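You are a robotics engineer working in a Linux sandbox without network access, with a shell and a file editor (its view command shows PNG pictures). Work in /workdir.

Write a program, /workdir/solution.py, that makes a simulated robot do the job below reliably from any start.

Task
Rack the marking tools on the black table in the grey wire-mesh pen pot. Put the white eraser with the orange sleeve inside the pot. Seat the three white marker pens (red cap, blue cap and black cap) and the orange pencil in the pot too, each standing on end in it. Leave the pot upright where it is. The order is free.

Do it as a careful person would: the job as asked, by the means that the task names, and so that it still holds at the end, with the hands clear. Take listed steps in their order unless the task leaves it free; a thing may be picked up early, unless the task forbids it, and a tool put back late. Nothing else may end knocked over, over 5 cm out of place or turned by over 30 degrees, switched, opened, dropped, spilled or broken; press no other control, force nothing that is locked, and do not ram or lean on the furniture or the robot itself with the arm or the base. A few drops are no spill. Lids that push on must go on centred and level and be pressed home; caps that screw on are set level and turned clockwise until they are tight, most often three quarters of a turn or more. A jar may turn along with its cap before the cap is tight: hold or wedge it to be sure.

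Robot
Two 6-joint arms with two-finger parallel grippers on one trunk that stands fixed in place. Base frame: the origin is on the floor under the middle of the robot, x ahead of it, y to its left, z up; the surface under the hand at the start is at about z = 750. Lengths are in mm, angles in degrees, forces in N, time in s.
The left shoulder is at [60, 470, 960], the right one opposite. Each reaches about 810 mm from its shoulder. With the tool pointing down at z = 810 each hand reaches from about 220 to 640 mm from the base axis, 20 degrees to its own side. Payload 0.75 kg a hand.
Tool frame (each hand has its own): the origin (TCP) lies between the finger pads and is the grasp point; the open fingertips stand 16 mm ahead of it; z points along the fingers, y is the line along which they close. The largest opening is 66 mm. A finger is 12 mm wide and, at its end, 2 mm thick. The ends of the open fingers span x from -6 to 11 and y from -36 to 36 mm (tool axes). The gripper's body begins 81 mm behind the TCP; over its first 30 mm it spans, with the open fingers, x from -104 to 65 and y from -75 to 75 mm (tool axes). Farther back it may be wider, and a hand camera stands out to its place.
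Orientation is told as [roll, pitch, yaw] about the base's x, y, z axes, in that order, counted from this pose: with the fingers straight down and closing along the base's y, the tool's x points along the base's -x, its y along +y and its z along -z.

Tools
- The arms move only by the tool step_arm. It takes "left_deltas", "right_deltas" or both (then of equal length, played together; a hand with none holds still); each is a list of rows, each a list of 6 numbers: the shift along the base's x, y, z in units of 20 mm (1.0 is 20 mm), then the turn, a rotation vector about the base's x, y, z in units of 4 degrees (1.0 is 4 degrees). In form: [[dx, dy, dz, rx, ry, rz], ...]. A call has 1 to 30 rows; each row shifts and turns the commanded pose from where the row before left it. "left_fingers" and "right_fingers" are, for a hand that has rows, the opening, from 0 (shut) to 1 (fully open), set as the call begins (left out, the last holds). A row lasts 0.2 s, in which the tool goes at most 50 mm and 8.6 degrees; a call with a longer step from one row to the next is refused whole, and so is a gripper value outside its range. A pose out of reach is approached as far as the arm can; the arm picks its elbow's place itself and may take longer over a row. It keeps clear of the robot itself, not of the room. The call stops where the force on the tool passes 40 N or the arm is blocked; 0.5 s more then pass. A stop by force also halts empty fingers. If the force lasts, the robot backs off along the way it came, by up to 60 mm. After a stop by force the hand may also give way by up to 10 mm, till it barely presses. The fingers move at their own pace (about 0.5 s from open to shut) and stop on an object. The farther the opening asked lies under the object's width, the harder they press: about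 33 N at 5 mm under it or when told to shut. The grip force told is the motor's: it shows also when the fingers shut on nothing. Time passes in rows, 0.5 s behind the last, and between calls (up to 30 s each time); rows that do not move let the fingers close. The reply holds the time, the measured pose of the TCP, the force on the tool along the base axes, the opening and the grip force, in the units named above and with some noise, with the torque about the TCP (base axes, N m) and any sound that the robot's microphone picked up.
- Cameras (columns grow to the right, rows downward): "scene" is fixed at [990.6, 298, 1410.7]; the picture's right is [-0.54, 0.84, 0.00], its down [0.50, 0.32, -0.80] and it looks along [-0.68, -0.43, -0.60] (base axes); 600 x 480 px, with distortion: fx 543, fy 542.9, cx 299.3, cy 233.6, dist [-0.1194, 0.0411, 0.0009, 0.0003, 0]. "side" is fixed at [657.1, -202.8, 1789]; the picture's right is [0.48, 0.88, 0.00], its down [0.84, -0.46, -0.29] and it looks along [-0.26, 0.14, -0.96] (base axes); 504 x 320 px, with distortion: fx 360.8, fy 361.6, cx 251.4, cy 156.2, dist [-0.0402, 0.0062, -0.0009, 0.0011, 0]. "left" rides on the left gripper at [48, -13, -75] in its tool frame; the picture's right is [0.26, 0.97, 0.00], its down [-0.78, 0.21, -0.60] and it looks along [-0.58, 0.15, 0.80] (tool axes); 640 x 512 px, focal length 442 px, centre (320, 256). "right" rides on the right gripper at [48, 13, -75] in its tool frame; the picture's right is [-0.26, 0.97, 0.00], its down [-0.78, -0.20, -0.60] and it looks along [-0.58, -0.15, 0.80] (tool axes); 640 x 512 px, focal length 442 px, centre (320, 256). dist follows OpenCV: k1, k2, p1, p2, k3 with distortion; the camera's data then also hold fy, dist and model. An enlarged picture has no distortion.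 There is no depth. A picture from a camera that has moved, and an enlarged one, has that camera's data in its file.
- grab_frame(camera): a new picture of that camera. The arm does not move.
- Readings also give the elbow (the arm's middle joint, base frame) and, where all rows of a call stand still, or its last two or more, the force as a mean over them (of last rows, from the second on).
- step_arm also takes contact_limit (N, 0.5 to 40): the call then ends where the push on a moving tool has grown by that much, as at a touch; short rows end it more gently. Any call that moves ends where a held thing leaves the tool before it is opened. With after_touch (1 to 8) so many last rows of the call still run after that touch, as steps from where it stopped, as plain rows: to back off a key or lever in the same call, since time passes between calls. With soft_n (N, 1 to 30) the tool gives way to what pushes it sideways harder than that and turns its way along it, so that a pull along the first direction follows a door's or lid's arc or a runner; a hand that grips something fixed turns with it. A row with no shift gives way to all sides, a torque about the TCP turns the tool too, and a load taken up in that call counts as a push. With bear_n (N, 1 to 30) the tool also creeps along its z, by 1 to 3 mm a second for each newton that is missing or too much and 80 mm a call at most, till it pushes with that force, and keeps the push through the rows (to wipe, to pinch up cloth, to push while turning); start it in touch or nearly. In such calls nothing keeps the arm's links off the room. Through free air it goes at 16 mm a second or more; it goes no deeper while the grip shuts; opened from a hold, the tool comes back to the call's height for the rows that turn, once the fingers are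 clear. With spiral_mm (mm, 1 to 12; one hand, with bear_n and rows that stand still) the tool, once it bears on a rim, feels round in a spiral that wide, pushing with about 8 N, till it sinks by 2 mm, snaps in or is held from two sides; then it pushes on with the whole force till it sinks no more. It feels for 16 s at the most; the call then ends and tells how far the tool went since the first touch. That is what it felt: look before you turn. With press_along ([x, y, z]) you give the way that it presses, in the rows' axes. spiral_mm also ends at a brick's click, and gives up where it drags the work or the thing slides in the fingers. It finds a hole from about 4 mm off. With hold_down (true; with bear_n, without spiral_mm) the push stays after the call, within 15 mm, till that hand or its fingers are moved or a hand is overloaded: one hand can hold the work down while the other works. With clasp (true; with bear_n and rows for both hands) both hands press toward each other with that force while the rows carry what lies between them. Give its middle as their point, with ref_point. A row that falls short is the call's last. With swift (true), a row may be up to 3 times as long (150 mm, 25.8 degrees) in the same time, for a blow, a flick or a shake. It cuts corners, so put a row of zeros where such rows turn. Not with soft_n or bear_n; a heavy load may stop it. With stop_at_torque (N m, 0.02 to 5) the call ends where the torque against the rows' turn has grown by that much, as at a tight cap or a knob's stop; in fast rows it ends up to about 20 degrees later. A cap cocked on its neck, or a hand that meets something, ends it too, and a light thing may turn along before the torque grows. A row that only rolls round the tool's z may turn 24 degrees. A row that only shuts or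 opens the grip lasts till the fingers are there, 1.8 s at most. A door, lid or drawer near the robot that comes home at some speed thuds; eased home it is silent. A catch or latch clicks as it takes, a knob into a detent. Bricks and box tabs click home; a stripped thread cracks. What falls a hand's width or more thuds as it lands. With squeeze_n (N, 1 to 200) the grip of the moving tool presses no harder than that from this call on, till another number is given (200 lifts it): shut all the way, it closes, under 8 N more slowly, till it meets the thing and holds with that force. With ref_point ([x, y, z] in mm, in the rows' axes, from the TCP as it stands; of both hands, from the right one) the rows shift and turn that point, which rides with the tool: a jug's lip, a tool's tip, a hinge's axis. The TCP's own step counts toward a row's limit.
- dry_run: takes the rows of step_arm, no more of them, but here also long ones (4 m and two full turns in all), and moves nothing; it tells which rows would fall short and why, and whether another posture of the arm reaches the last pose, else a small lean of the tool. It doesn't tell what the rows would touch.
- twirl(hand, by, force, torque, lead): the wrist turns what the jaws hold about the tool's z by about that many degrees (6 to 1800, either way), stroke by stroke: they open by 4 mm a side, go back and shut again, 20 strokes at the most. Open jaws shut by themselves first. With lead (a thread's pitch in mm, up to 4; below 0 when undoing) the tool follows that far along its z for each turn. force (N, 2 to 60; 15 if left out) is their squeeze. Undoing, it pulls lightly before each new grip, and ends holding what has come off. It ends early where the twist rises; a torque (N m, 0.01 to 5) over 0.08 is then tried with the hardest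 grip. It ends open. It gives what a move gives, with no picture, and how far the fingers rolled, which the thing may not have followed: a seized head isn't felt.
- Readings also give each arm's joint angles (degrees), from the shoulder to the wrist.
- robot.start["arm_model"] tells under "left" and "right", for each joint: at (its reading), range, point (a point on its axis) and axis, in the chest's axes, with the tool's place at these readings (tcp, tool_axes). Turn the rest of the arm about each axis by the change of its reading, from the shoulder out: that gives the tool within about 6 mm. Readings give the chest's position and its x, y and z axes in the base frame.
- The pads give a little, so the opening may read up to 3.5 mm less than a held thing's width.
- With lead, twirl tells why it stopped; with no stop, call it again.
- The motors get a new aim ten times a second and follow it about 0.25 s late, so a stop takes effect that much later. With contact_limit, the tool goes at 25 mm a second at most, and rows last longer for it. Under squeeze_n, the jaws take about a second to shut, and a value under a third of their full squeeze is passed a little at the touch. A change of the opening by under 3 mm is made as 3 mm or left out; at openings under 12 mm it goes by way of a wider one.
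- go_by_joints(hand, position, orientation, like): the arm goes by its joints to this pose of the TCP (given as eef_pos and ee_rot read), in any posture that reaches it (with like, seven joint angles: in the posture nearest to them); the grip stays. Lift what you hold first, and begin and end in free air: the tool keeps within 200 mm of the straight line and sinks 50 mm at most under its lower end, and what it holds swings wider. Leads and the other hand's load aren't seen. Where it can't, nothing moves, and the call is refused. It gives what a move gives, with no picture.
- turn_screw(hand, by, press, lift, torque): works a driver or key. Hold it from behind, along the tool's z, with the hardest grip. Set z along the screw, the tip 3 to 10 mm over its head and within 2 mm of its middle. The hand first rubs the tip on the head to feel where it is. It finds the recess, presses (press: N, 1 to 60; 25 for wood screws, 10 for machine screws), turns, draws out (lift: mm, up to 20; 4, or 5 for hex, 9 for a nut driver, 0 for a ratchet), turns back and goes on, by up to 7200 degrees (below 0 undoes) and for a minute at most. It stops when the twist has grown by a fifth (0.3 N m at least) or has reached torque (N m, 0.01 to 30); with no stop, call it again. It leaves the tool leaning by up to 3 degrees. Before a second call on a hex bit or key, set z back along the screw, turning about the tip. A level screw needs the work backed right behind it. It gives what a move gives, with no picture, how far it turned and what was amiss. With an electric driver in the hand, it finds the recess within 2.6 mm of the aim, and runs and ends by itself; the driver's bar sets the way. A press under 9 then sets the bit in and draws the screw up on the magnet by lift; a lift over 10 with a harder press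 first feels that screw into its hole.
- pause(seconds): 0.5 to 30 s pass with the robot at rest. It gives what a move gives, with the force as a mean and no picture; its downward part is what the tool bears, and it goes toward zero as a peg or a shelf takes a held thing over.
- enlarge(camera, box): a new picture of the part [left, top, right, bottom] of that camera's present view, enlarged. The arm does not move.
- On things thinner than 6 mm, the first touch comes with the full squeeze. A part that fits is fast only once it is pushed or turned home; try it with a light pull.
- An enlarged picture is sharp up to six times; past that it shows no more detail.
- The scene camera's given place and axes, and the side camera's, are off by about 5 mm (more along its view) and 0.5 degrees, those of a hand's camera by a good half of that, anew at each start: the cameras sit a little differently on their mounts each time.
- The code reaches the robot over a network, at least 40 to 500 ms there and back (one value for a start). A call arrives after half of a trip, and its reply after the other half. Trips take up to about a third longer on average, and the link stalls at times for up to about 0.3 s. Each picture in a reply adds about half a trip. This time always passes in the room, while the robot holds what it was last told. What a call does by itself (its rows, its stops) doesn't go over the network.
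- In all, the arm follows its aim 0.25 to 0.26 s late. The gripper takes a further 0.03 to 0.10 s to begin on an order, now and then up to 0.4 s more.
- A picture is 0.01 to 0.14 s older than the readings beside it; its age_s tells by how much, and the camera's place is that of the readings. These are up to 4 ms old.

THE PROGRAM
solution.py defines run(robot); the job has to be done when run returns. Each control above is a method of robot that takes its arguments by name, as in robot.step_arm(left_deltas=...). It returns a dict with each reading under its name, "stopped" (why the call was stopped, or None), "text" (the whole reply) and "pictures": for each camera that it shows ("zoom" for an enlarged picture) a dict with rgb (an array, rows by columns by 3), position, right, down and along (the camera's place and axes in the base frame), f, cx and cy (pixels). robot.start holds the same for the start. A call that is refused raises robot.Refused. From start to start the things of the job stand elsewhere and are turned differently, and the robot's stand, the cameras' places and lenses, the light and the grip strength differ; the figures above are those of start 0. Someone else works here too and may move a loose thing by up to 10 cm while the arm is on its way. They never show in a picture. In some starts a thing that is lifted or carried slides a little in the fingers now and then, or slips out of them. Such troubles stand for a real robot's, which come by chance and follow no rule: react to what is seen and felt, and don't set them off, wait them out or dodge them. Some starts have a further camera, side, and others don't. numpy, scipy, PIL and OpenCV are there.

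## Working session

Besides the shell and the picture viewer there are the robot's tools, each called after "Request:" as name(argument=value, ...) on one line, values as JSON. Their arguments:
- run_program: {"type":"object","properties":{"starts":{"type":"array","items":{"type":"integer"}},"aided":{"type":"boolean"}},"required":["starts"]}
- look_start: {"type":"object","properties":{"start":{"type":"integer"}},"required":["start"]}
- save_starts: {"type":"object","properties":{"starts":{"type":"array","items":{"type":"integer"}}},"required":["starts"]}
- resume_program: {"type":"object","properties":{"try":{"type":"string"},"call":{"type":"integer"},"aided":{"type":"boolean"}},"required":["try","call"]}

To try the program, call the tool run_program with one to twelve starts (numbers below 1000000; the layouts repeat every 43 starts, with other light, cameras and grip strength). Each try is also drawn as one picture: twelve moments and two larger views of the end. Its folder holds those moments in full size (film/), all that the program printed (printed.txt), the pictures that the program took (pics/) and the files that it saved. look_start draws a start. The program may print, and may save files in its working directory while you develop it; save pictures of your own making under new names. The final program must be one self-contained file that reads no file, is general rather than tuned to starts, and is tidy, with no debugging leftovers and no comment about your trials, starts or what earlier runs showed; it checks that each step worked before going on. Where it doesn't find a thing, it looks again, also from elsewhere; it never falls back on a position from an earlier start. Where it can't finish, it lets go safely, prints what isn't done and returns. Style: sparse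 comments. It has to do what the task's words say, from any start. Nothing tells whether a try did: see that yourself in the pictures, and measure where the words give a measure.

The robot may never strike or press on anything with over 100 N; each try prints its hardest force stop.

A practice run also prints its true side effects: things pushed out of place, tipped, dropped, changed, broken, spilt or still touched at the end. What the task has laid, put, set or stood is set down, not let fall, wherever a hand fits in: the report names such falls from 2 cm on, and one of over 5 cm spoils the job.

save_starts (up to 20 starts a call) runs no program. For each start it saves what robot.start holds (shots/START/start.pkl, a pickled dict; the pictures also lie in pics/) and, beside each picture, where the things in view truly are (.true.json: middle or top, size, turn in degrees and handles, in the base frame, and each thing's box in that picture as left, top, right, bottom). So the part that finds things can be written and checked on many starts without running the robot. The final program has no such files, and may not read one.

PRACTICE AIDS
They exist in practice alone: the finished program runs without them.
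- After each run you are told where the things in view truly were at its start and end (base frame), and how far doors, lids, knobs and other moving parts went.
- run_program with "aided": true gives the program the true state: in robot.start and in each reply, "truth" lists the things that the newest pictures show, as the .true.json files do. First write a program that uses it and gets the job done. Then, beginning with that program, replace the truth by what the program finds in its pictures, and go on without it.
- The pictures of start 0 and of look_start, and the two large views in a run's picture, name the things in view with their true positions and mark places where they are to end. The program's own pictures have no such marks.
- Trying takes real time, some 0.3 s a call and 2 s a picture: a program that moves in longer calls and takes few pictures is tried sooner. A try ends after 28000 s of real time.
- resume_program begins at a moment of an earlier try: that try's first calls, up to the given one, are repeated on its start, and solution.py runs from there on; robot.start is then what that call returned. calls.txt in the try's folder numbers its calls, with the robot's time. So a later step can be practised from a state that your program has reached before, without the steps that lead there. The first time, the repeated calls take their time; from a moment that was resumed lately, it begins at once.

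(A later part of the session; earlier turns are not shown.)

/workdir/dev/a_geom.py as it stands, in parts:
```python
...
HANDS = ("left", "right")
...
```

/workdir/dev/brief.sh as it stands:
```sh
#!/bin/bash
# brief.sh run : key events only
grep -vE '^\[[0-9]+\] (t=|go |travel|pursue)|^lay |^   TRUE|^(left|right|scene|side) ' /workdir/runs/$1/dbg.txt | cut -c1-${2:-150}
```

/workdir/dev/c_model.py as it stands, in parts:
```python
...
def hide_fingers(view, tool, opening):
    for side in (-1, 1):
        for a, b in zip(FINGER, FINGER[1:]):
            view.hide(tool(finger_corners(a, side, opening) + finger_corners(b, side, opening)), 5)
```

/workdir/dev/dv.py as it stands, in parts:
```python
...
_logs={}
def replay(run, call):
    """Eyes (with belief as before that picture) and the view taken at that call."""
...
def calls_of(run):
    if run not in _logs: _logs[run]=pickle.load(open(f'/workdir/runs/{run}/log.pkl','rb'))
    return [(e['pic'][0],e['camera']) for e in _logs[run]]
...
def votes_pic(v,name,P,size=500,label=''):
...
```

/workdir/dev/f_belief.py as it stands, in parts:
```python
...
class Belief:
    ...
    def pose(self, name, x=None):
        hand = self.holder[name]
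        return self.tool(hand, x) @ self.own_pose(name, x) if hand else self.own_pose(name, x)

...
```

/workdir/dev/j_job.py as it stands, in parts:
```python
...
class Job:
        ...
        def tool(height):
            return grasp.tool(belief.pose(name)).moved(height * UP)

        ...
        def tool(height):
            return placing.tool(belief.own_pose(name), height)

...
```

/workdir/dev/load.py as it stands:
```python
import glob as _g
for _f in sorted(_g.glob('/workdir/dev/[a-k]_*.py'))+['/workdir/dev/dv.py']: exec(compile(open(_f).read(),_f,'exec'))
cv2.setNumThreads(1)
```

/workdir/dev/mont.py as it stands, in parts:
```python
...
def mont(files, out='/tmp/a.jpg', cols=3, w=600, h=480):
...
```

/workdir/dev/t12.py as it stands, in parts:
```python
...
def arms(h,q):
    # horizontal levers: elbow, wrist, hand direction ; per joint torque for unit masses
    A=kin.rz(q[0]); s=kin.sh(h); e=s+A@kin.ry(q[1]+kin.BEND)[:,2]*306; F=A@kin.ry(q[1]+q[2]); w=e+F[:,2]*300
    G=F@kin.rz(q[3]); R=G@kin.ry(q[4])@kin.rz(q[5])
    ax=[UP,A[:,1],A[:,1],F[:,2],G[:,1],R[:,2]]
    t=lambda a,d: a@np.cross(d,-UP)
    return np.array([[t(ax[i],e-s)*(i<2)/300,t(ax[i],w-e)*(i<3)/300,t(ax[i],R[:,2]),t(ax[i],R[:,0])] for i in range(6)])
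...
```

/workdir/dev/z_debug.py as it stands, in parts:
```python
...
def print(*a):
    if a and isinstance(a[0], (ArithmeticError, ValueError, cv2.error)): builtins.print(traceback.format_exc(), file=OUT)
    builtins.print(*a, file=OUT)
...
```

Request:
run_program(starts=[17,23,24,25,27,28,29,2,3,4], aided=true)

```text
start 17: the program ran to its end; ended at 584 s after 300 calls; force stops 0; side effects: none; picture: runs/016_start17/film.png
truly, at the start (base frame, mm): eraser middle [578.0, 66.0, 756.0], turned -106.0 degrees; pen pot middle [630.0, 172.0, 799.0], turned -138.0 degrees; marker pen middle [531.0, 308.0, 759.0], turned -150.0 degrees; marker pen middle [383.0, 338.0, 759.0], turned 51.0 degrees; marker pen middle [365.0, -163.0, 759.0], turned -68.0 degrees; orange pencil middle [363.0, 10.0, 753.0], turned 174.0 degrees; white tailor's chalk middle [350.0, -67.0, 753.0], turned -90.0 degrees
truly, at the end (base frame, mm): eraser middle [646.0, 165.0, 785.0], turned -94.0 degrees; pen pot middle [630.0, 172.0, 799.0], turned -138.0 degrees; marker pen middle [647.0, 189.0, 821.0], turned -58.0 degrees; marker pen middle [632.0, 151.0, 821.0], turned -2.0 degrees; marker pen middle [613.0, 184.0, 821.0], turned -83.0 degrees; orange pencil middle [611.0, 155.0, 817.0], turned -124.0 degrees
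cpu 93 calls 300 pictures 101 attempts {'eraser': 3, 'pencil': 1, 'red

start 23: the program ran to its end; ended at 687 s after 336 calls; force stops 0; side effects: none; picture: runs/016_start23/film.png
truly, at the start (base frame, mm): eraser middle [488.0, -127.0, 756.0], turned -162.0 degrees; pen pot middle [519.0, 162.0, 799.0], turned -10.0 degrees; marker pen middle [632.0, 258.0, 759.0], turned -23.0 degrees; marker pen middle [252.0, 142.0, 759.0], turned -101.0 degrees; marker pen middle [464.0, -232.0, 759.0], turned -136.0 degrees; orange pencil middle [339.0, -11.0, 753.0], turned 114.0 degrees; white tailor's chalk middle [300.0, -129.0, 753.0], turned -90.0 degrees
truly, at the end (base frame, mm): eraser middle [509.0, 142.0, 785.0], turned -21.0 degrees; pen pot middle [517.0, 164.0, 799.0], turned -10.0 degrees; marker pen middle [536.0, 148.0, 821.0], turned -114.0 degrees; marker pen middle [541.0, 172.0, 821.0], turned -109.0 degrees; marker pen middle [502.0, 159.0, 819.0], turned -113.0 degrees; orange pencil middle [504.0, 176.0, 811.0], turned -150.0 degrees; white tailor's chalk middle [300.0, -129.0, 753.0], turned -90.0 degrees
the blue marker isn't where it was | cpu 138 calls 336 pictures 127 attempts {'eraser': 2, 'pencil': 1, 're

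start 24: the program ran to its end; ended at 631 s after 343 calls; force stops 0; side effects: none; picture: runs/016_start24/film.png
truly, at the start (base frame, mm): eraser middle [505.0, -91.0, 756.0], turned -133.0 degrees; pen pot middle [529.0, 111.0, 799.0], turned 92.0 degrees; marker pen middle [587.0, 240.0, 759.0], turned -20.0 degrees; marker pen middle [352.0, 368.0, 759.0], turned 111.0 degrees; marker pen middle [452.0, -188.0, 759.0], turned -149.0 degrees; orange pencil middle [374.0, 82.0, 753.0], turned -150.0 degrees; white tailor's chalk middle [335.0, -100.0, 753.0], turned -90.0 degrees
truly, at the end (base frame, mm): eraser middle [550.0, 102.0, 785.0], turned 70.0 degrees; pen pot middle [529.0, 111.0, 799.0], turned 92.0 degrees; marker pen middle [534.0, 88.0, 821.0], turned -94.0 degrees; marker pen middle [545.0, 127.0, 821.0], turned -88.0 degrees; marker pen middle [509.0, 117.0, 821.0], turned 35.0 degrees; orange pencil middle [527.0, 138.0, 818.0], turned 91.0 degrees
cpu 122 calls 343 pictures 120 attempts {'eraser': 3, 'pencil': 1, 're

start 25: the program ran to its end; ended at 755 s after 376 calls; force stops 0; side effects: none; picture: runs/016_start25/film.png
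truly, at the start (base frame, mm): eraser middle [482.0, -11.0, 756.0], turned -5.0 degrees; pen pot middle [573.0, 90.0, 799.0], turned -107.0 degrees; marker pen middle [540.0, 286.0, 759.0], turned -56.0 degrees; marker pen middle [276.0, 299.0, 759.0], turned -137.0 degrees; marker pen middle [351.0, -230.0, 759.0], turned 24.0 degrees; orange pencil middle [373.0, 79.0, 753.0], turned -40.0 degrees; white tailor's chalk middle [300.0, -109.0, 753.0], turned -90.0 degrees
truly, at the end (base frame, mm): eraser middle [589.0, 81.0, 785.0], turned 122.0 degrees; pen pot middle [573.0, 90.0, 799.0], turned -107.0 degrees; marker pen middle [595.0, 105.0, 821.0], turned 9.0 degrees; marker pen middle [570.0, 71.0, 821.0], turned -1.0 degrees; marker pen middle [561.0, 99.0, 821.0], turned -79.0 degrees; orange pencil middle [581.0, 107.0, 815.0], turned 60.0 degrees
the red marker isn't where it was | [363] TEXT ['stopped in row 6 (left hand): the held thing left the too | the left arm stopped: stopped in row 6 (left hand): the held thing lef | cpu 121 calls 376 pictures 143 attempts {'eraser': 2, 'pencil': 3, 're

start 27: the program ran to its end; ended at 587 s after 323 calls; force stops 0; side effects: none; picture: runs/016_start27/film.png
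truly, at the start (base frame, mm): eraser middle [484.0, -30.0, 756.0], turned -66.0 degrees; pen pot middle [400.0, -11.0, 799.0], turned -90.0 degrees; marker pen middle [511.0, 236.0, 759.0], turned 46.0 degrees; marker pen middle [296.0, 255.0, 759.0], turned -85.0 degrees; marker pen middle [371.0, -293.0, 759.0], turned -114.0 degrees; orange pencil middle [300.0, -103.0, 753.0], turned 47.0 degrees; white tailor's chalk middle [250.0, -211.0, 753.0], turned -90.0 degrees
truly, at the end (base frame, mm): eraser middle [406.0, -8.0, 785.0], turned -70.0 degrees; pen pot middle [402.0, -12.0, 799.0], turned -90.0 degrees; marker pen middle [424.0, -20.0, 821.0], turned -109.0 degrees; marker pen middle [395.0, 10.0, 821.0], turned -126.0 degrees; marker pen middle [386.0, -28.0, 821.0], turned -11.0 degrees; orange pencil middle [376.0, -8.0, 817.0], turned -11.0 degrees; white tailor's chalk middle [250.0, -211.0, 753.0], turned -90.0 degrees; narrow cloth offcut middle [615.0, -329.0, 751.0], its own corners [[544.0, -275.0, 751.0], [599.0, -378.0, 752.0], [682.0, -349.0, 750.0], [684.0, -295.0, 762.0]], 100% lying open
the eraser isn't where it was | cpu 110 calls 323 pictures 114 attempts {'eraser': 3, 'pencil': 2, 're

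start 28: the program ran to its end; ended at 624 s after 329 calls; force stops 0; side effects: none; picture: runs/016_start28/film.png
truly, at the start (base frame, mm): eraser middle [504.0, -201.0, 756.0], turned 49.0 degrees; pen pot middle [484.0, 72.0, 799.0], turned -63.0 degrees; marker pen middle [602.0, 208.0, 759.0], turned 113.0 degrees; marker pen middle [406.0, 292.0, 759.0], turned 141.0 degrees; marker pen middle [428.0, -249.0, 759.0], turned -98.0 degrees; orange pencil middle [296.0, -51.0, 753.0], turned 172.0 degrees; white tailor's chalk middle [300.0, -166.0, 753.0], turned -90.0 degrees
truly, at the end (base frame, mm): eraser middle [493.0, 51.0, 785.0], turned 148.0 degrees; pen pot middle [484.0, 72.0, 799.0], turned -63.0 degrees; marker pen middle [508.0, 69.0, 821.0], turned -85.0 degrees; marker pen middle [500.0, 88.0, 821.0], turned -84.0 degrees; marker pen middle [473.0, 61.0, 821.0], turned 78.0 degrees; orange pencil middle [464.0, 82.0, 815.0], turned -19.0 degrees; white tailor's chalk middle [300.0, -166.0, 753.0], turned -90.0 degrees
the eraser isn't where it was | cpu 127 calls 329 pictures 114 attempts {'eraser': 4, 'pencil': 1, 're

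start 29: the program ran to its end; ended at 526 s after 284 calls; force stops 0; side effects: none; picture: runs/016_start29/film.png
truly, at the start (base frame, mm): eraser middle [403.0, 86.0, 756.0], turned -169.0 degrees; pen pot middle [537.0, 149.0, 799.0], turned -130.0 degrees; marker pen middle [564.0, 346.0, 759.0], turned 141.0 degrees; marker pen middle [326.0, 352.0, 759.0], turned -106.0 degrees; marker pen middle [359.0, -111.0, 759.0], turned 144.0 degrees; orange pencil middle [266.0, 91.0, 753.0], turned 24.0 degrees; white tailor's chalk middle [300.0, -36.0, 753.0], turned -90.0 degrees
truly, at the end (base frame, mm): eraser middle [544.0, 145.0, 785.0], turned -95.0 degrees; pen pot middle [537.0, 149.0, 799.0], turned -130.0 degrees; marker pen middle [558.0, 161.0, 821.0], turned -85.0 degrees; marker pen middle [536.0, 125.0, 821.0], turned 4.0 degrees; marker pen middle [522.0, 163.0, 821.0], turned -86.0 degrees; orange pencil middle [510.0, 145.0, 818.0], turned -172.0 degrees
the eraser isn't where it was | cpu 100 calls 284 pictures 107 attempts {'eraser': 3, 'pencil': 1, 're

start 2: the program ran to its end; ended at 560 s after 348 calls; force stops 0; side effects: none; picture: runs/016_start2/film.png
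truly, at the start (base frame, mm): eraser middle [503.0, 48.0, 756.0], turned 143.0 degrees; pen pot middle [486.0, 239.0, 799.0], turned 14.0 degrees; marker pen middle [543.0, 408.0, 759.0], turned -88.0 degrees; marker pen middle [397.0, 365.0, 759.0], turned 147.0 degrees; marker pen middle [383.0, -48.0, 759.0], turned 88.0 degrees; orange pencil middle [267.0, 274.0, 753.0], turned -127.0 degrees; narrow tape roll middle [727.0, -627.0, 754.0], turned -152.0 degrees
truly, at the end (base frame, mm): eraser middle [491.0, 227.0, 785.0], turned 39.0 degrees; pen pot middle [486.0, 239.0, 799.0], turned 14.0 degrees; marker pen middle [510.0, 239.0, 821.0], turned -106.0 degrees; marker pen middle [495.0, 261.0, 821.0], turned -104.0 degrees; marker pen middle [461.0, 236.0, 821.0], turned -56.0 degrees; orange pencil middle [469.0, 258.0, 816.0], turned -38.0 degrees
the eraser isn't where it was | cpu 122 calls 348 pictures 136 attempts {'eraser': 4, 'pencil': 1, 're

start 3: the program ran to its end; ended at 698 s after 367 calls; force stops 0; side effects: none; picture: runs/016_start3/film.png
truly, at the start (base frame, mm): eraser middle [532.0, 120.0, 756.0], turned -24.0 degrees; pen pot middle [569.0, 245.0, 799.0], turned -97.0 degrees; marker pen middle [452.0, 356.0, 759.0], turned -86.0 degrees; marker pen middle [243.0, 350.0, 759.0], turned 81.0 degrees; marker pen middle [434.0, 87.0, 759.0], turned -85.0 degrees; orange pencil middle [350.0, 197.0, 753.0], turned -41.0 degrees; narrow cloth offcut middle [665.0, -329.0, 751.0], its own corners [[595.0, -275.0, 751.0], [649.0, -378.0, 752.0], [732.0, -349.0, 750.0], [734.0, -295.0, 762.0]], 100% lying open; curl of ravelled yarn middle [702.0, -303.0, 755.0], its own corners [[703.0,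 -291.0, 753.0], [689.0, -304.0, 751.0], [698.0, -314.0, 755.0], [720.0, -305.0, 760.0]], 100% lying open
truly, at the end (base frame, mm): eraser middle [574.0, 232.0, 785.0], turned 120.0 degrees; pen pot middle [569.0, 246.0, 799.0], turned -98.0 degrees; marker pen middle [592.0, 252.0, 821.0], turned -179.0 degrees; marker pen middle [573.0, 269.0, 821.0], turned -57.0 degrees; marker pen middle [552.0, 237.0, 821.0], turned -49.0 degrees; orange pencil middle [553.0, 267.0, 818.0], turned 121.0 degrees
the red marker isn't where it was | cpu 111 calls 367 pictures 127 attempts {'eraser': 3, 'pencil': 2, 're

start 4: the program ran to its end; ended at 732 s after 390 calls; force stops 0; side effects: none; picture: runs/016_start4/film.png
truly, at the start (base frame, mm): eraser middle [384.0, 100.0, 756.0], turned 107.0 degrees; pen pot middle [442.0, 229.0, 799.0], turned -52.0 degrees; marker pen middle [559.0, 375.0, 759.0], turned 29.0 degrees; marker pen middle [312.0, 354.0, 759.0], turned -42.0 degrees; marker pen middle [510.0, -37.0, 759.0], turned -112.0 degrees; orange pencil middle [302.0, 207.0, 753.0], turned 117.0 degrees; narrow cloth offcut middle [665.0, -329.0, 751.0], its own corners [[595.0, -275.0, 751.0], [649.0, -378.0, 752.0], [732.0, -349.0, 750.0], [734.0, -295.0, 762.0]], 100% lying open
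truly, at the end (base frame, mm): eraser middle [446.0, 233.0, 785.0], turned 157.0 degrees; pen pot middle [443.0, 229.0, 799.0], turned -51.0 degrees; marker pen middle [466.0, 225.0, 821.0], turned -125.0 degrees; marker pen middle [448.0, 206.0, 821.0], turned -31.0 degrees; marker pen middle [435.0, 250.0, 821.0], turned -125.0 degrees; orange pencil middle [435.0, 204.0, 817.0], turned 107.0 degrees
the blue marker isn't where it was | something is in the way of the black marker | cpu 135 calls 390 pictures 142 attempts {'eraser': 2, 'pencil': 1, 're
```

```bash
cd /workdir/dev && ./brief.sh 016_start23; grep TRUE ../runs/016_start23/dbg.txt | cut -c1-120; echo; ./brief.sh 016_start4 | sed -n '20,200p'
```

```text
[1] jump left
[2] jump right
[3] discover pot[-0.1 -0.8 -0. ]; era[-0.2 -2.7  0. ]; pen[0.7 1.9 0.6]; red[-0.7  1.9  0. ]; blu[2.2 0.4 0. ]; bla[1.7 1.6 0. ]
===== eraser
plan right cost 3.4 stand slant 42 tool [ 461. -133.  767.] az 19 cpu 40
[32] touch 0.9 Fz 10.0
[33] grip 0 -> 21.0 tool [ 462.3 -132.4  767.7] lowest 751.1
lower stand cost 3.6 foot [480. -30. 750.] top [480. -30. 812.] az 14
[48] grip 28 -> 27.9 tool [467.7 -32.9 808.5] lowest 794.3
===== eraser
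plan left cost 3.3 pot slant -31 tool [478. -25. 818.] az -75 cpu 52
[80] grip 0 -> 10.5 tool [476.  -22.6 816.7] lowest 798.8
lower pot cost 4.1 foot [ -5.8 -21.7  12.3] top [ -5.8 -21.7  74.3] az -105
[104] grip 17 -> 17.4 tool [514.6 146.7 831.4] lowest 813.5
===== red marker
plan left cost 1.0 pot slant 66 tool [583. 279. 768.] az -22 cpu 61
[124] touch 0.1 Fz 12.3
[125] grip 0 -> 15.6 tool [586.9 279.9 768.4] lowest 750.5
lower pot cost 0.0 foot [ 17.5 -15.    0.6] top [ 17.5 -15.  135.6] az -105
[144] grip 26 -> 26.7 tool [538.1 155.  876.6] lowest 867.2
===== blue marker
plan left cost 0.5 pot slant 50 tool [265. 199. 767.] az -101 cpu 73
the blue marker isn't where it was
!!!!! RECOVER 158
===== blue marker
[164] discover blu[ 0.8 -0.8  0. ]
plan left cost 0.1 pot slant 50 tool [296. 152. 767.] az -99 cpu 83
[176] touch 1.7 Fz 6.3
[177] grip 0 -> 15.6 tool [296.  151.7 769.1] lowest 751.6
lower pot cost 0.1 foot [22.5  7.5  0.6] top [ 22.5   7.5 135.6] az -105
[206] grip 26 -> 26.4 tool [543.8 181.3 879.9] lowest 867.4
===== black marker
plan right cost 4.8 lay slant -102 tool [ 468. -230.  767.] az 43 cpu 101
[227] touch 0.4 Fz 7.8
[228] grip 0 -> 15.6 tool [ 468.7 -227.2  767.9] lowest 750.6
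lower lay cost 2.3 foot [ 449.7 -172.5  759. ] top [ 450.3 -307.5  759. ] az -90
[243] grip 26 -> 26.7 tool [ 451.1 -245.3  767.7] lowest 750.2
===== black marker
plan right cost 2.2 pot slant 66 tool [ 451. -186.  768.] az -90 cpu 106
[258] touch 1.1 Fz 5.6
[259] grip 0 -> 18.9 tool [ 452.  -183.7  769. ] lowest 751.1
lower pot cost 1.9 foot [-10.   20.    0.6] top [-28.6 -12.2 130.3] az 74
[278] grip 28 -> 27.0 tool [490.1 143.9 870.4] lowest 849.4
===== pencil
plan left cost 2.3 pot slant 66 tool [323.  26. 768.] az -66 cpu 115
[301] touch 0.1 Fz 7.8
[302] grip 0 -> 6.6 tool [325.7  25.6 768. ] lowest 750.2
lower pot cost 0.9 foot [10.  22.5  0.6] top [ -5.4  31.4 127.3] az -116
[327] grip 17 -> 16.2 tool [525.8 205.2 859.3] lowest 847.9
strays []
cpu 138 calls 336 pictures 127 attempts {'eraser': 2, 'pencil': 1, 'red marker': 1, 'blue marker': 2, 'black marker': 2}
   TRUE eraser [ -8. -22. -14.] yaw -122.0 tilt 90 [754.0, 816.0]
   TRUE pen pot [517.0, 164.0, 799.0] yaw -9.0 tilt 0 [750.0, 848.0]
   TRUE eraser [ -8. -22. -14.] yaw -48.0 tilt 90 [754.0, 816.0]
   TRUE pen pot [517.0, 164.0, 799.0] yaw -9.0 tilt 0 [750.0, 848.0]
   TRUE marker pen [ 18. -16.  22.] yaw -114.0 tilt 90 [754.0, 889.0]
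   TRUE eraser [ -8. -22. -14.] yaw -18.0 tilt 90 [754.0, 816.0]
   TRUE pen pot [517.0, 164.0, 799.0] yaw -9.0 tilt 0 [750.0, 848.0]
   TRUE marker pen [ 19. -16.  22.] yaw -114.0 tilt 90 [754.0, 889.0]
   TRUE marker pen [24.  8. 22.] yaw -109.0 tilt 90 [754.0, 889.0]
   TRUE eraser [ -8. -22. -14.] yaw -25.0 tilt 90 [754.0, 816.0]
   TRUE pen pot [517.0, 164.0, 799.0] yaw -9.0 tilt 0 [750.0, 848.0]
   TRUE marker pen [ 19. -16.  22.] yaw -114.0 tilt 90 [754.0, 889.0]
   TRUE marker pen [24.  8. 22.] yaw -109.0 tilt 90 [754.0, 889.0]
   TRUE marker pen [-15.  -5.  20.] yaw -113.0 tilt 113 [753.0, 885.0]
   TRUE eraser [ -8. -22. -14.] yaw -21.0 tilt 90 [754.0, 816.0]
   TRUE pen pot [517.0, 164.0, 799.0] yaw -10.0 tilt 0 [750.0, 848.0]
   TRUE marker pen [ 19. -16.  22.] yaw -114.0 tilt 90 [754.0, 889.0]
   TRUE marker pen [24.  8. 22.] yaw -109.0 tilt 90 [754.0, 889.0]
   TRUE marker pen [-15.  -5.  20.] yaw -113.0 tilt 113 [753.0, 885.0]
   TRUE orange pencil [-13.  12.  12.] yaw -150.0 tilt 62 [754.0, 869.0]

lower pot cost 0.0 foot [22.5 -5.   0.6] top [ 22.5  -5.  135.6] az -120
[138] grip 27 -> 26.5 tool [470.2 234.6 874. ] lowest 864.5
===== blue marker
plan left cost 3.4 lay slant -90 tool [319. 350. 766.] az -41 cpu 62
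the blue marker isn't where it was
!!!!! RECOVER 152
===== blue marker
[157] discover blu[-0.4  2.6 -1. ] az132 el0 (T yaw-48 tilt54 z746)
plan left cost 3.4 lay slant -90 tool [300. 311. 766.] az -48 cpu 74
[170] touch 1.0 Fz 11.2
[171] grip 0 -> 15.7 tool [300.  308.2 766.8] lowest 750.7
lower lay cost 0.7 foot [392.   55.5 759. ] top [508.  124.5 759. ] az 31
[186] grip 27 -> 24.8 tool [443.   87.5 767.6] lowest 751.5
===== blue marker
plan left cost 0.0 pot slant 50 tool [400.  61. 767.] az 31 cpu 78
[202] touch 1.6 Fz 6.0
[203] grip 0 -> 16.5 tool [401.4  59.8 769.1] lowest 751.7
lower pot cost 0.0 foot [  5.  -22.5   0.7] top [  5.  -22.5 135.7] az 16
[225] grip 27 -> 27.5 tool [438.8 206.1 878.7] lowest 865.8
===== black marker
plan right cost 3.1 lay slant -114 tool [513. -35. 768.] az 68 cpu 90
[246] touch 1.3 Fz 5.2
[247] grip 0 -> 15.7 tool [511.9 -33.  769.2] lowest 751.4
lower lay cost 0.3 foot [509.6 -97.5 759. ] top [510.4  37.5 759. ] az 90
[265] grip 26 -> 26.7 tool [509.4 -30.6 769.1] lowest 751.2
===== black marker
plan left cost 0.0 pot slant 50 tool [511.  28. 767.] az -90 cpu 93
[283] touch 1.7 Fz 4.9
[284] grip 0 -> 15.7 tool [509.8  26.5 769.2] lowest 751.8
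lower pot cost 0.0 foot [-20.    7.5   0.8] top [-20.    7.5 135.8] az -120
something is in the way of the black marker
!!!!! RECOVER 308
===== black marker
lower pot cost 0.0 foot [-10.   20.    0.8] top [-10.   20.  135.8] az -120
[331] grip 27 -> 27.5 tool [438.2 259.9 879.8] lowest 867.0
===== pencil
plan left cost 1.2 pot slant 50 tool [328. 160. 767.] az 117 cpu 109
[352] touch 1.3 Fz 8.0
[353] grip 0 -> 6.5 tool [327.5 159.2 768.7] lowest 751.3
lower pot cost 0.0 foot [-12.5 -12.5   0.8] top [-12.5 -30.3 127.5] az 7
[381] grip 16 -> 16.5 tool [416.6 202.3 870.1] lowest 856.0
strays []
cpu 135 calls 390 pictures 142 attempts {'eraser': 2, 'pencil': 1, 'red marker': 1, 'blue marker': 3, 'black marker': 3}
```

View /workdir/runs/016_start23/film.png

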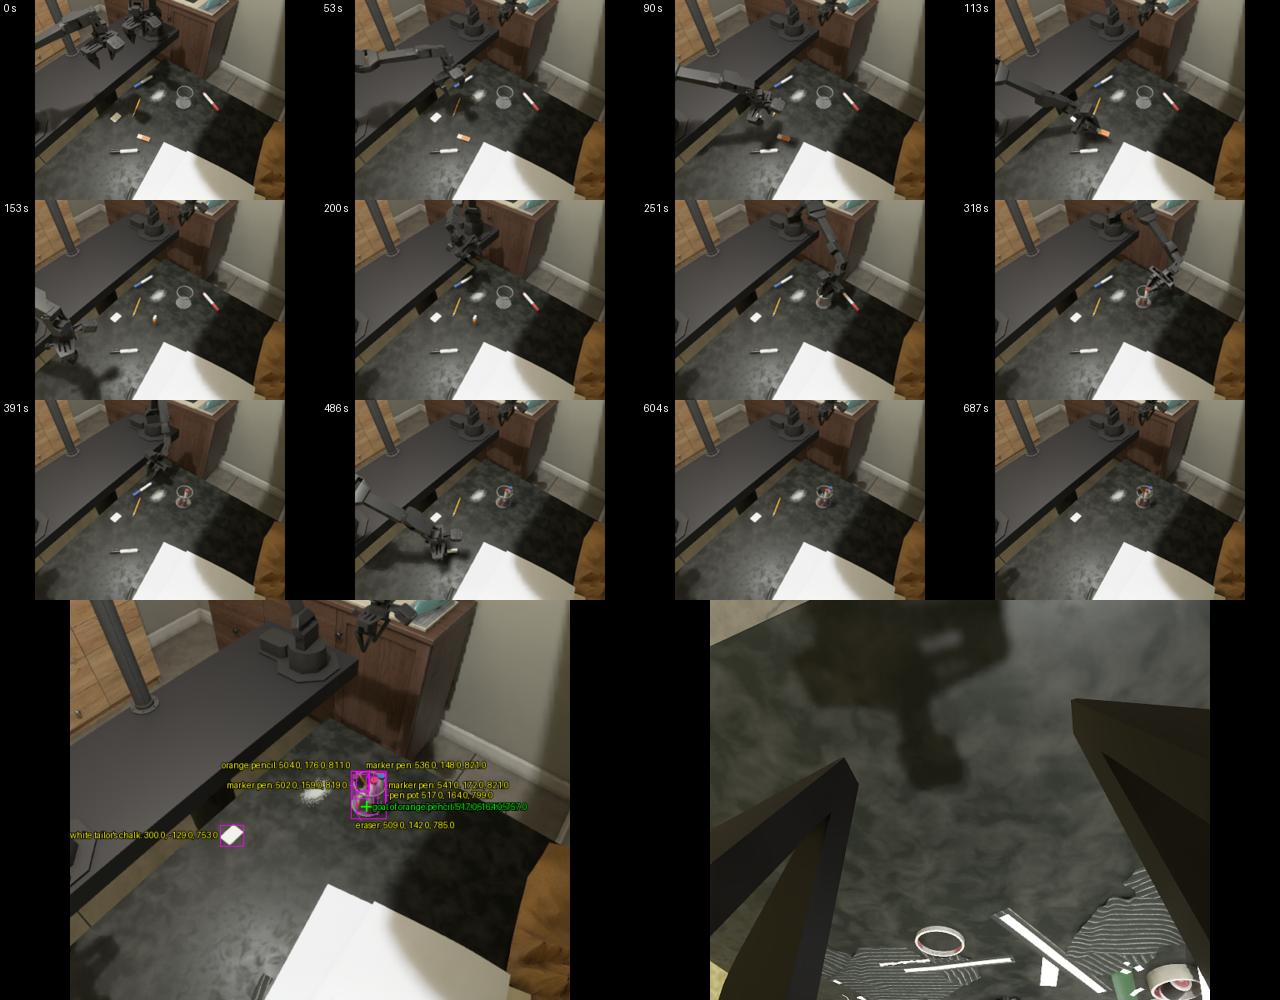

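```bash
cd /workdir/dev && awk '/^\[284\]/,/^\[312\]/' ../runs/016_start4/dbg.txt | cut -c1-200; ./brief.sh 016_start25 | tail -25
```

```text
[284] grip 0 -> 15.7 tool [509.8  26.5 769.2] lowest 751.8
[285] go [510.  26. 789.] miss 0.9 off [ 0.8 -0.2  0.1] w 15.7 F [22.2, -14.4, -10.3]
[286] go [509.  28. 827.] miss 3.2 off [-2.5  1.2 -2.2] w 15.7 F [-6.1, 3.6, -7.4]
[287] pursue n=316 score 0.78 bla[ 3.1  2.9 -0.2] az88 el0 (T yaw-92 tilt1 z805) moved [-1.8 -0.7 -1. ] 1deg le:0.67/0.5 sc:0.91/0.8 si:0.72/0.8
[287] t=557 left: bla[ 4.6  1.1 -2.5] az89 el1 (T yaw-92 tilt1 z805) m0.73
[288] t=557 scene: bla[ 3.2  3.1 -1. ] az89 el1 (T yaw-92 tilt1 z805) m0.89
[289] t=557 side: bla[ 3.2  3.  -0.9] az89 el1 (T yaw-92 tilt1 z805) m0.73
[291] travel left [-49.  -3. 113.  48.  48. 105.] err 0.5
[292] pursue n=316 score 0.54 bla[ 1.4 -0.9  0.5] az30 el89 (T yaw129 tilt90 z902) moved [ 0.  -0.1 -0.9] 1deg le:0.50/0.5 sc:0.63/0.9 si:0.45/0.3
[292] t=567 left: bla[ 2.2 -0.8 -1.2] az34 el89 (T yaw129 tilt90 z902) m0.58; pen[1.  1.8 0.6] m0.71
[293] t=567 scene: bla[ 1.6 -0.6  0.3] az46 el89 (T yaw129 tilt90 z902) m0.60; pen[1.  1.8 0.6] m0.92; pot[ 0.4  2.4 -0.8] m0.62
[294] t=567 side: bla[ 1.5 -0.4  0.1] az44 el89 (T yaw129 tilt90 z902) m0.48; pot[ 0.5  2.4 -0.8] m0.54
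[292] pursue n=1 score 0.28 era[-0.2  0.8 -1.2] az21 el88 (T yaw153 tilt90 z754) moved [-0.5 -0.2 -0. ] 1deg le:0.00/0.0 sc:0.10/0.3 si:0.37/1.0
[292] pursue n=1096 score 0.50 era[ 8.9  3.1 -0.2] az-104 el86 (T yaw153 tilt90 z754) moved [8.6 2.1 1. ] 175deg le:0.00/0.0 sc:0.02/0.0 si:0.52/0.6
[292] pursue n=1 score 0.60 red[-0.   1.4  1. ] az117 el89 (T yaw-125 tilt90 z754) moved [ 0.6 -0.   0.4] 0deg le:0.00/0.0 sc:0.61/1.0 si:0.59/0.6
[292] pursue n=1 score 0.61 blu[1.5 3.  0.1] az147 el90 (T yaw-35 tilt90 z754) moved [0.5 0.2 0. ] 0deg le:0.00/0.0 sc:0.56/1.0 si:0.66/1.0
[297] travel left [-10.  22.  79. -52.  98. -65.] err 0.3
[298] pursue n=316 score 0.57 bla[-0.5  2.1 -0.9] az167 el89 (T yaw-48 tilt90 z904) moved [ 1.1 -0.1  0.1] 1deg le:0.12/0.5 sc:0.75/0.9 si:0.75/1.0
[298] t=586 left: 
[299] t=586 scene: bla[-0.8  3.5 -2.1] az-176 el89 (T yaw-48 tilt90 z904) m0.78; pen[1.  1.8 0.6] m0.91; pot[ 0.5  2.4 -0.9] m0.64
[300] t=586 side: bla[-0.4  2.  -0.7] az175 el89 (T yaw-48 tilt90 z904) m0.74; pot[ 0.5  2.4 -0.8] m0.60
[298] pursue n=1 score 0.55 era[ 8.7  2.8 -0.3] az-123 el84 (T yaw153 tilt90 z754) moved [-0.2 -0.2 -0.1] 3deg le:0.00/0.0 sc:0.02/0.1 si:0.61/0.6
[298] pursue n=1 score 0.58 red[-0.1  1.5  1. ] az108 el90 (T yaw-125 tilt90 z754) moved [-0.  0. -0.] 0deg le:0.00/0.0 sc:0.61/1.0 si:0.55/0.6
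[298] pursue n=1 score 0.59 blu[ 1.5  3.1 -0.1] az129 el90 (T yaw-35 tilt90 z754) moved [ 0.   0.1 -0.1] 0deg le:0.00/0.0 sc:0.53/1.0 si:0.65/1.0
lower pot cost 0.0 foot [-20.    7.5   0.8] top [-20.    7.5 135.8] az -120
[301] go [ 432.  240. 1024.] miss 1.7 off [ 1.1  1.  -1.2] w 15.4 F [-4.8, -0.5, 1.7]
[302] go [432. 240. 992.] miss 0.9 off [0.9 0.2 0.1] w 15.4 F [4.9, 0.4, 5.6]
[303] t=590 left: 
[304] pursue n=316 score 0.61 bla[-0.7  1.5 -0.1] az71 el89 (T yaw-143 tilt91 z864) moved [ 0.1 -0.2  0.1] 0deg le:0.20/0.5 sc:0.77/0.9 si:0.75/0.9
[304] t=590 left: bla[-1.1  1.9  0.4] az66 el89 (T yaw-143 tilt91 z864) m0.31
[305] t=590 scene: bla[-0.8  2.  -0.7] az88 el89 (T yaw-143 tilt91 z864) m0.77; pen[1.  1.8 0.6] m0.91; pot[ 0.5  2.5 -0.8] m0.62
[306] t=590 side: bla[-0.7  1.6 -0.3] az83 el89 (T yaw-143 tilt91 z864) m0.73; pot[ 0.6  2.4 -0.8] m0.59
[304] pursue n=1 score 0.55 era[ 8.9  2.8 -0.3] az-121 el83 (T yaw153 tilt90 z754) moved [ 0.2 -0.   0. ] 1deg le:0.00/0.0 sc:0.04/0.1 si:0.60/0.6
[304] pursue n=1 score 0.58 red[-0.1  1.5  1.2] az110 el90 (T yaw-125 tilt90 z754) moved [-0.   0.   0.2] 0deg le:0.00/0.0 sc:0.61/1.0 si:0.55/0.6
[304] pursue n=1 score 0.59 blu[ 1.5  3.1 -0. ] az120 el90 (T yaw-35 tilt90 z754) moved [ 0.  -0.1  0.1] 0deg le:0.00/0.0 sc:0.52/1.0 si:0.66/1.0
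[307] go [432. 239. 964.] miss 0.4 off [-0.3  0.1  0.1] w 15.4 F [5.1, 0.7, 4.4]
[308] go [429. 247. 927.] miss 10.3 off [ 1.3 -3.4 13.1] w 15.4 F [8.0, -0.4, 19.2]
something is in the way of the black marker
!!!!! RECOVER 308
[310] go [ 432.  240. 1032.] miss 3.2 off [-1.   0.3 -5.1] w 15.4 F [-2.9, 0.0, -8.9]
===== black marker
[312] pursue n=316 score 0.60 bla[-0.   2.3 -0.4] az18 el90 (T yaw180 tilt90 z900) moved [ 0.3 -0.4  0.2] 0deg le:0.23/0.5 sc:0.73/0.9 si:0.76/0.9
plan left cost 0.7 pot slant 43 tool [ 391. -150.  767.] az -90 cpu 80
[256] touch 1.3 Fz 7.3
[257] grip 0 -> 15.8 tool [ 389.5 -148.1  768.2] lowest 751.4
lower pot cost 0.0 foot [-15.    5.    0.6] top [-15.    5.  135.6] az -76
[284] grip 28 -> 27.7 tool [558.3  98.7 883.6] lowest 869.6
===== pencil
plan left cost 3.0 lay slant -102 tool [378.  69. 767.] az -39 cpu 90
[304] touch 0.7 Fz 9.4
[305] grip 0 -> 6.6 tool [377.9  67.8 768.1] lowest 750.8
lower lay cost 0.5 foot [451.4  78.  753.6] top [328.6  42.  753.6] az -164
[321] grip 16 -> 15.5 tool [385.3  59.1 768.2] lowest 750.9
===== pencil
plan left cost 0.5 pot slant 50 tool [346.  48. 767.] az 16 cpu 94
[337] touch 1.4 Fz 7.0
[338] grip 0 -> 6.6 tool [346.1  48.3 768.8] lowest 751.4
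lower pot cost 0.7 foot [ 2.5 15.   0.7] top [  2.5  32.8 127.4] az -91
[363] STOP stopped in row 6 (left hand): the held thing left the tool; the commanded pose is now the measured one
[363] TEXT ['stopped in row 6 (left hand): the held thing left the tool; the commanded pose is now the measured one']
the left arm stopped: stopped in row 6 (left hand): the held thing left the tool; the commanded pose is now the measured one
!!!!! RECOVER 363
===== pencil
[368] jump left
[369] discover pencil NOT FOUND
strays []
cpu 121 calls 376 pictures 143 attempts {'eraser': 2, 'pencil': 3, 'red marker': 2, 'blue marker': 1, 'black marker': 2}
```

```bash
cd /workdir/dev && awk '/^\[338\]/,/^\[376\]/' ../runs/016_start25/dbg.txt | grep -v 'pursue n=1 ' | cut -c1-200; cat ../runs/016_start25/printed.txt | tail -5
```

```text
[338] grip 0 -> 6.6 tool [346.1  48.3 768.8] lowest 751.4
[339] go [346.  48. 789.] miss 1.7 off [-0.4  0.5 -2.6] w 6.6 F [5.0, -10.1, -8.8]
[340] go [345.  50. 827.] miss 1.6 off [-1.4  0.6 -0.8] w 6.6 F [3.6, -10.4, -8.1]
[341] pursue n=406 score 0.69 pen[ 0.3 -7.8  0.3] az-164 el0 (T yaw-164 tilt1 z807) moved [-1.5  0.3 -1.7] 0deg le:0.27/0.5 sc:0.94/0.8 si:0.81/0.5
[341] t=687 left: 
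[342] t=687 scene: pen[ 0.5 -8.5  1.1] az16 el0 (T yaw-164 tilt1 z807) m0.93; pot[ 1.  -6.2 -0.7] m0.59
[343] t=687 side: pen[ 0.3 -8.2  0.6] az-164 el1 (T yaw-164 tilt1 z807) m0.69
[345] travel left [-16.  38.  59. -58.  71. -95.] err 0.9
[346] pursue n=406 score 0.63 pen[-0.3 -6.2 -0.1] az94 el82 (T yaw94 tilt98 z903) moved [-2.1  0.6  0.5] 1deg le:0.04/0.5 sc:0.89/1.0 si:0.83/0.9
[346] t=698 left: 
[347] t=698 scene: pen[ 0.  -7.8  1. ] az95 el82 (T yaw94 tilt98 z903) m0.90; pot[ 1.  -6.  -0.7] m0.61
[348] t=698 side: pen[-0.1 -6.3 -0.5] az95 el82 (T yaw94 tilt98 z903) m0.82; pot[ 1.  -6.1 -0.7] m0.58
lower pot cost 0.7 foot [ 2.5 15.   0.7] top [  2.5  32.8 127.4] az -91
[351] go [ 579.  147. 1002.] miss 1.2 off [ 0.1 -1.2  0.1] w 6.3 F [10.7, -3.6, -4.8]
[352] go [579. 143. 970.] miss 0.6 off [0.  0.3 0.9] w 6.3 F [6.5, -0.7, 5.2]
[353] t=706 left: 
[354] pursue n=406 score 0.60 pen[-0.1 -6.4  0.8] az87 el82 (T yaw87 tilt98 z863) moved [-1.   0.2  0.5] 0deg le:-0.05/0.5 sc:0.86/1.0 si:0.87/0.9
[354] t=706 left: 
[355] t=706 scene: pen[ 0.2 -7.5  1.8] az86 el83 (T yaw87 tilt98 z863) m0.86; pot[ 1.  -6.1 -0.7] m0.59
[356] t=706 side: pen[ 0.1 -6.4  0.6] az86 el82 (T yaw87 tilt98 z863) m0.87; pot[ 1.1 -6.1 -0.7] m0.55
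[357] go [578. 139. 941.] miss 0.6 off [ 0.2 -0.5  0.3] w 6.3 F [6.5, -1.0, 5.5]
[358] go [577. 135. 904.] miss 1.0 off [0.8 0.1 0.8] w 6.3 F [6.2, -1.1, 4.9]
[359] t=713 left: 
[360] pursue n=406 score 0.59 pen[-0.3 -6.6  0.3] az89 el82 (T yaw90 tilt98 z798) moved [-0.6 -0.3  0.1] 0deg le:0.08/0.5 sc:0.76/0.9 si:0.81/0.9
[360] t=713 left: 
[361] t=713 scene: pen[-0.2 -7.5  1.1] az90 el82 (T yaw90 tilt98 z798) m0.75; pot[ 1.1 -6.  -0.7] m0.58
[362] t=713 side: pen[-0.3 -6.6  0.3] az90 el82 (T yaw90 tilt98 z798) m0.82; pot[ 1.1 -6.  -0.6] m0.57
[363] STOP stopped in row 6 (left hand): the held thing left the tool; the commanded pose is now the measured one
[363] TEXT ['stopped in row 6 (left hand): the held thing left the tool; the commanded pose is now the measured one']
the left arm stopped: stopped in row 6 (left hand): the held thing left the tool; the commanded pose is now the measured one
!!!!! RECOVER 363
[365] go [ 579.  148. 1010.] miss 10.9 off [ 1.9 -1.2 17.5] w 0.0 F [4.6, -2.5, -5.7]
===== pencil
[368] jump left
[368] travel left [  8. -25. 128.   0.  77.   0.] err 0.9
[369] t=733 scene: pot[ 0.3 -5.5 -0.6] m0.55
[370] t=733 side: pot[ 0.5 -5.6 -0.6] m0.24
[369] discover pencil NOT FOUND
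[371] travel left [-37.  26.  72.  -0.  65.  -3.] err 1.2
[372] t=744 left: pot[ 0.6 -5.8 -0.6] m0.44
[373] t=744 scene: pot[ 1.1 -6.1 -0.7] m0.58
[374] t=744 side: pot[ 1.1 -6.1 -0.7] m0.68
[372] pursue n=1481 score 0.65 pen[ 1.1 -6.6  0.8] az61 el68 (T yaw60 tilt112 z754) moved [  5.5  -9.1 -15.3] 15deg le:0.61/0.7 sc:0.87/0.4 si:0.14/0.1
   TRUE eraser [ 16.  -9. -14.] yaw 122.0 tilt 90 [754.0, 816.0]
   TRUE pen pot [573.0, 90.0, 799.0] yaw -107.0 tilt 0 [750.0, 848.0]
   TRUE marker pen [22. 15. 22.] yaw 9.0 tilt 90 [754.0, 889.0]
   TRUE marker pen [ -3. -19.  22.] yaw -1.0 tilt 90 [754.0, 889.0]
   TRUE marker pen [-12.   9.  22.] yaw -79.0 tilt 90 [754.0, 889.0]
   TRUE orange pencil [ 8. 17. 16.] yaw 60.0 tilt 112 [754.0, 875.0]
[375] travel left [  8. -25. 128.   0.  77.   0.] err 0.9
strays []
cpu 121 calls 376 pictures 143 attempts {'eraser': 2, 'pencil': 3, 'red marker': 2, 'blue marker': 1, 'black marker': 2}
left [ 0.  -0.4  0.2 -0.   1.7  3.1] [ 7.5 -8.5 -0.8] [-1.8 -3.1  2.8] sd [0.3 0.4 0.4]
right [ 1.1 -0.1 -0.5 -3.8 -1.8 -3.3] [-8.3 -2.  -2.6] [2.5 0.1 0.4] sd [0.5 0.9 1.1]
scene [-2.   4.1 -6.3] [-0.5 -0.9 -0.3]
side [-1.2  0.9  2.1] [-0.3  0.2  0.2]
the red marker isn't where it was | [363] TEXT ['stopped in row 6 (left hand): the held thing left the too | the left arm stopped: stopped in row 6 (left hand): the held thing lef | cpu 121 calls 376 pictures 143 attempts {'eraser': 2, 'pencil': 3, 're
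```

```bash
cd /workdir/dev && cat > t44.py <<'EOF'
exec(open('load.py').read())
run=sys.argv[1]; name=sys.argv[2]; ims=[]
for c in map(int,sys.argv[3:]):
    E,v=replay(run,c); P=E.belief.pose(name)
    ims.append(votes_pic(v,name,P,label=str(c)))
mont(ims,w=500,h=500)
EOF
python3 t44.py 016_start25 pencil 336 341 346 353 359 360 2>&1 | tail -3; python3 - <<'EOF'
import pickle
print([(e['pic'][0],e['camera']) for e in pickle.load(open('/workdir/runs/016_start25/log.pkl','rb'))][-32:])
EOF
```

```text
    e=[e for e in _logs[run] if e['pic'][0]==call][0]
      ~~~~~~~~~~~~~~~~~~~~~~~~~~~~~~~~~~~~~~~~~~~~^^^
IndexError: list index out of range
[(293, 'left'), (296, 'left'), (298, 'left'), (308, 'left'), (309, 'scene'), (310, 'side'), (313, 'left'), (314, 'scene'), (315, 'side'), (326, 'left'), (329, 'left'), (331, 'left'), (341, 'left'), (342, 'scene'), (343, 'side'), (346, 'left'), (347, 'scene'), (348, 'side'), (353, 'left'), (354, 'left'), (355, 'scene'), (356, 'side'), (359, 'left'), (360, 'left'), (361, 'scene'), (362, 'side'), (369, 'scene'), (370, 'side'), (372, 'left'), (373, 'scene'), (374, 'side'), (376, 'scene')]
```

```bash
cd /workdir/dev && python3 t44.py 016_start25 pencil 329 331 341 346 353 359 2>&1 | tail -3
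```

```text
(no output)
```

View /tmp/a.jpg

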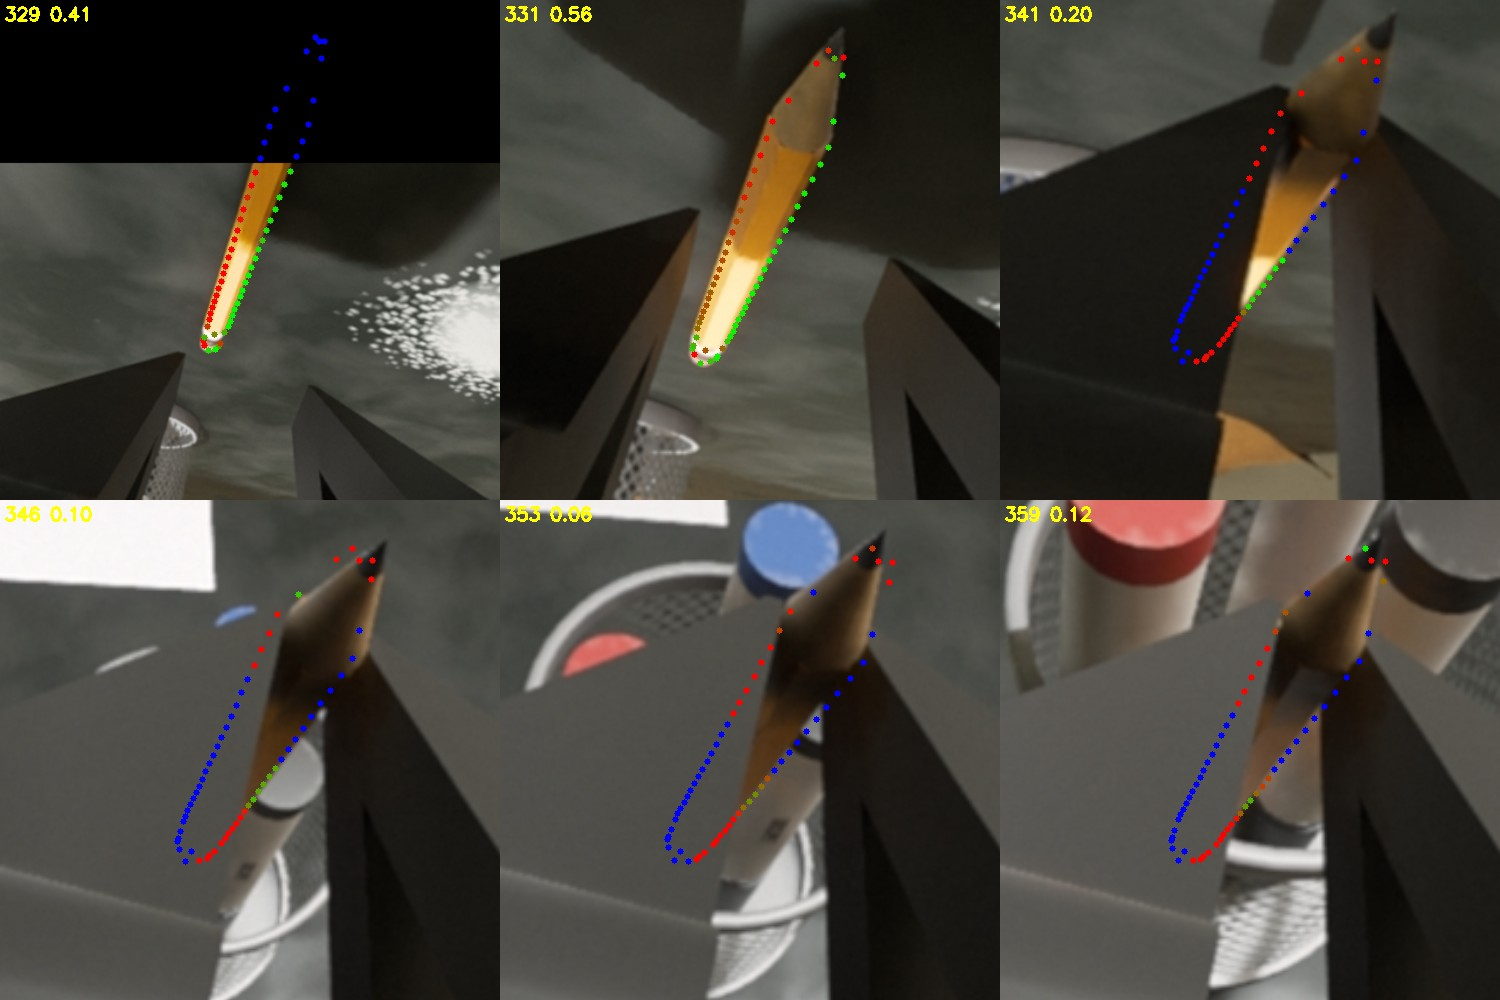

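```bash
cd /workdir/dev && cat > t45.py <<'EOF'
exec(open('load.py').read())
ims=[]
for run in ['016_start25','016_start4','016_start2','016_start28','016_start17','016_start3']:
    L=calls_of(run); es=_logs[run]
    held=[e['pic'][0] for e in es if e['camera'] in HANDS and e['belief']['holder'].get('pencil')==e['camera']]
    early=[e['pic'][0] for e in es if e['camera'] in HANDS][2]
    for c in (held[-2],early):
        E,v=replay(run,c); im=(255*(v.rgb[...,::-1]/255)**0.6).astype(np.uint8).copy()
        old=v.clear.copy(); v.clear[:]=1
        hide_fingers(v,E.belief.tool(v.camera),E.arms.opening[v.camera])
        for m,col in ((old,(0,0,255)),(v.clear,(0,255,0))):
            cs,_=cv2.findContours((m<.5).astype(np.uint8),cv2.RETR_LIST,cv2.CHAIN_APPROX_NONE); cv2.drawContours(im,cs,-1,col,1)
        cv2.putText(im,f'{run[4:]} {c} {E.belief.x[E.belief.slot[v.camera]][15:18]}',(4,20),0,0.6,(0,255,255),2); ims.append(im)
ims=[cv2.resize(i,(480,384)) for i in ims]
cv2.imwrite('/tmp/a.jpg',np.vstack([np.hstack(ims[i:i+4]) for i in range(0,12,4)]))
EOF
python3 t45.py
```

```text
(no output)
```

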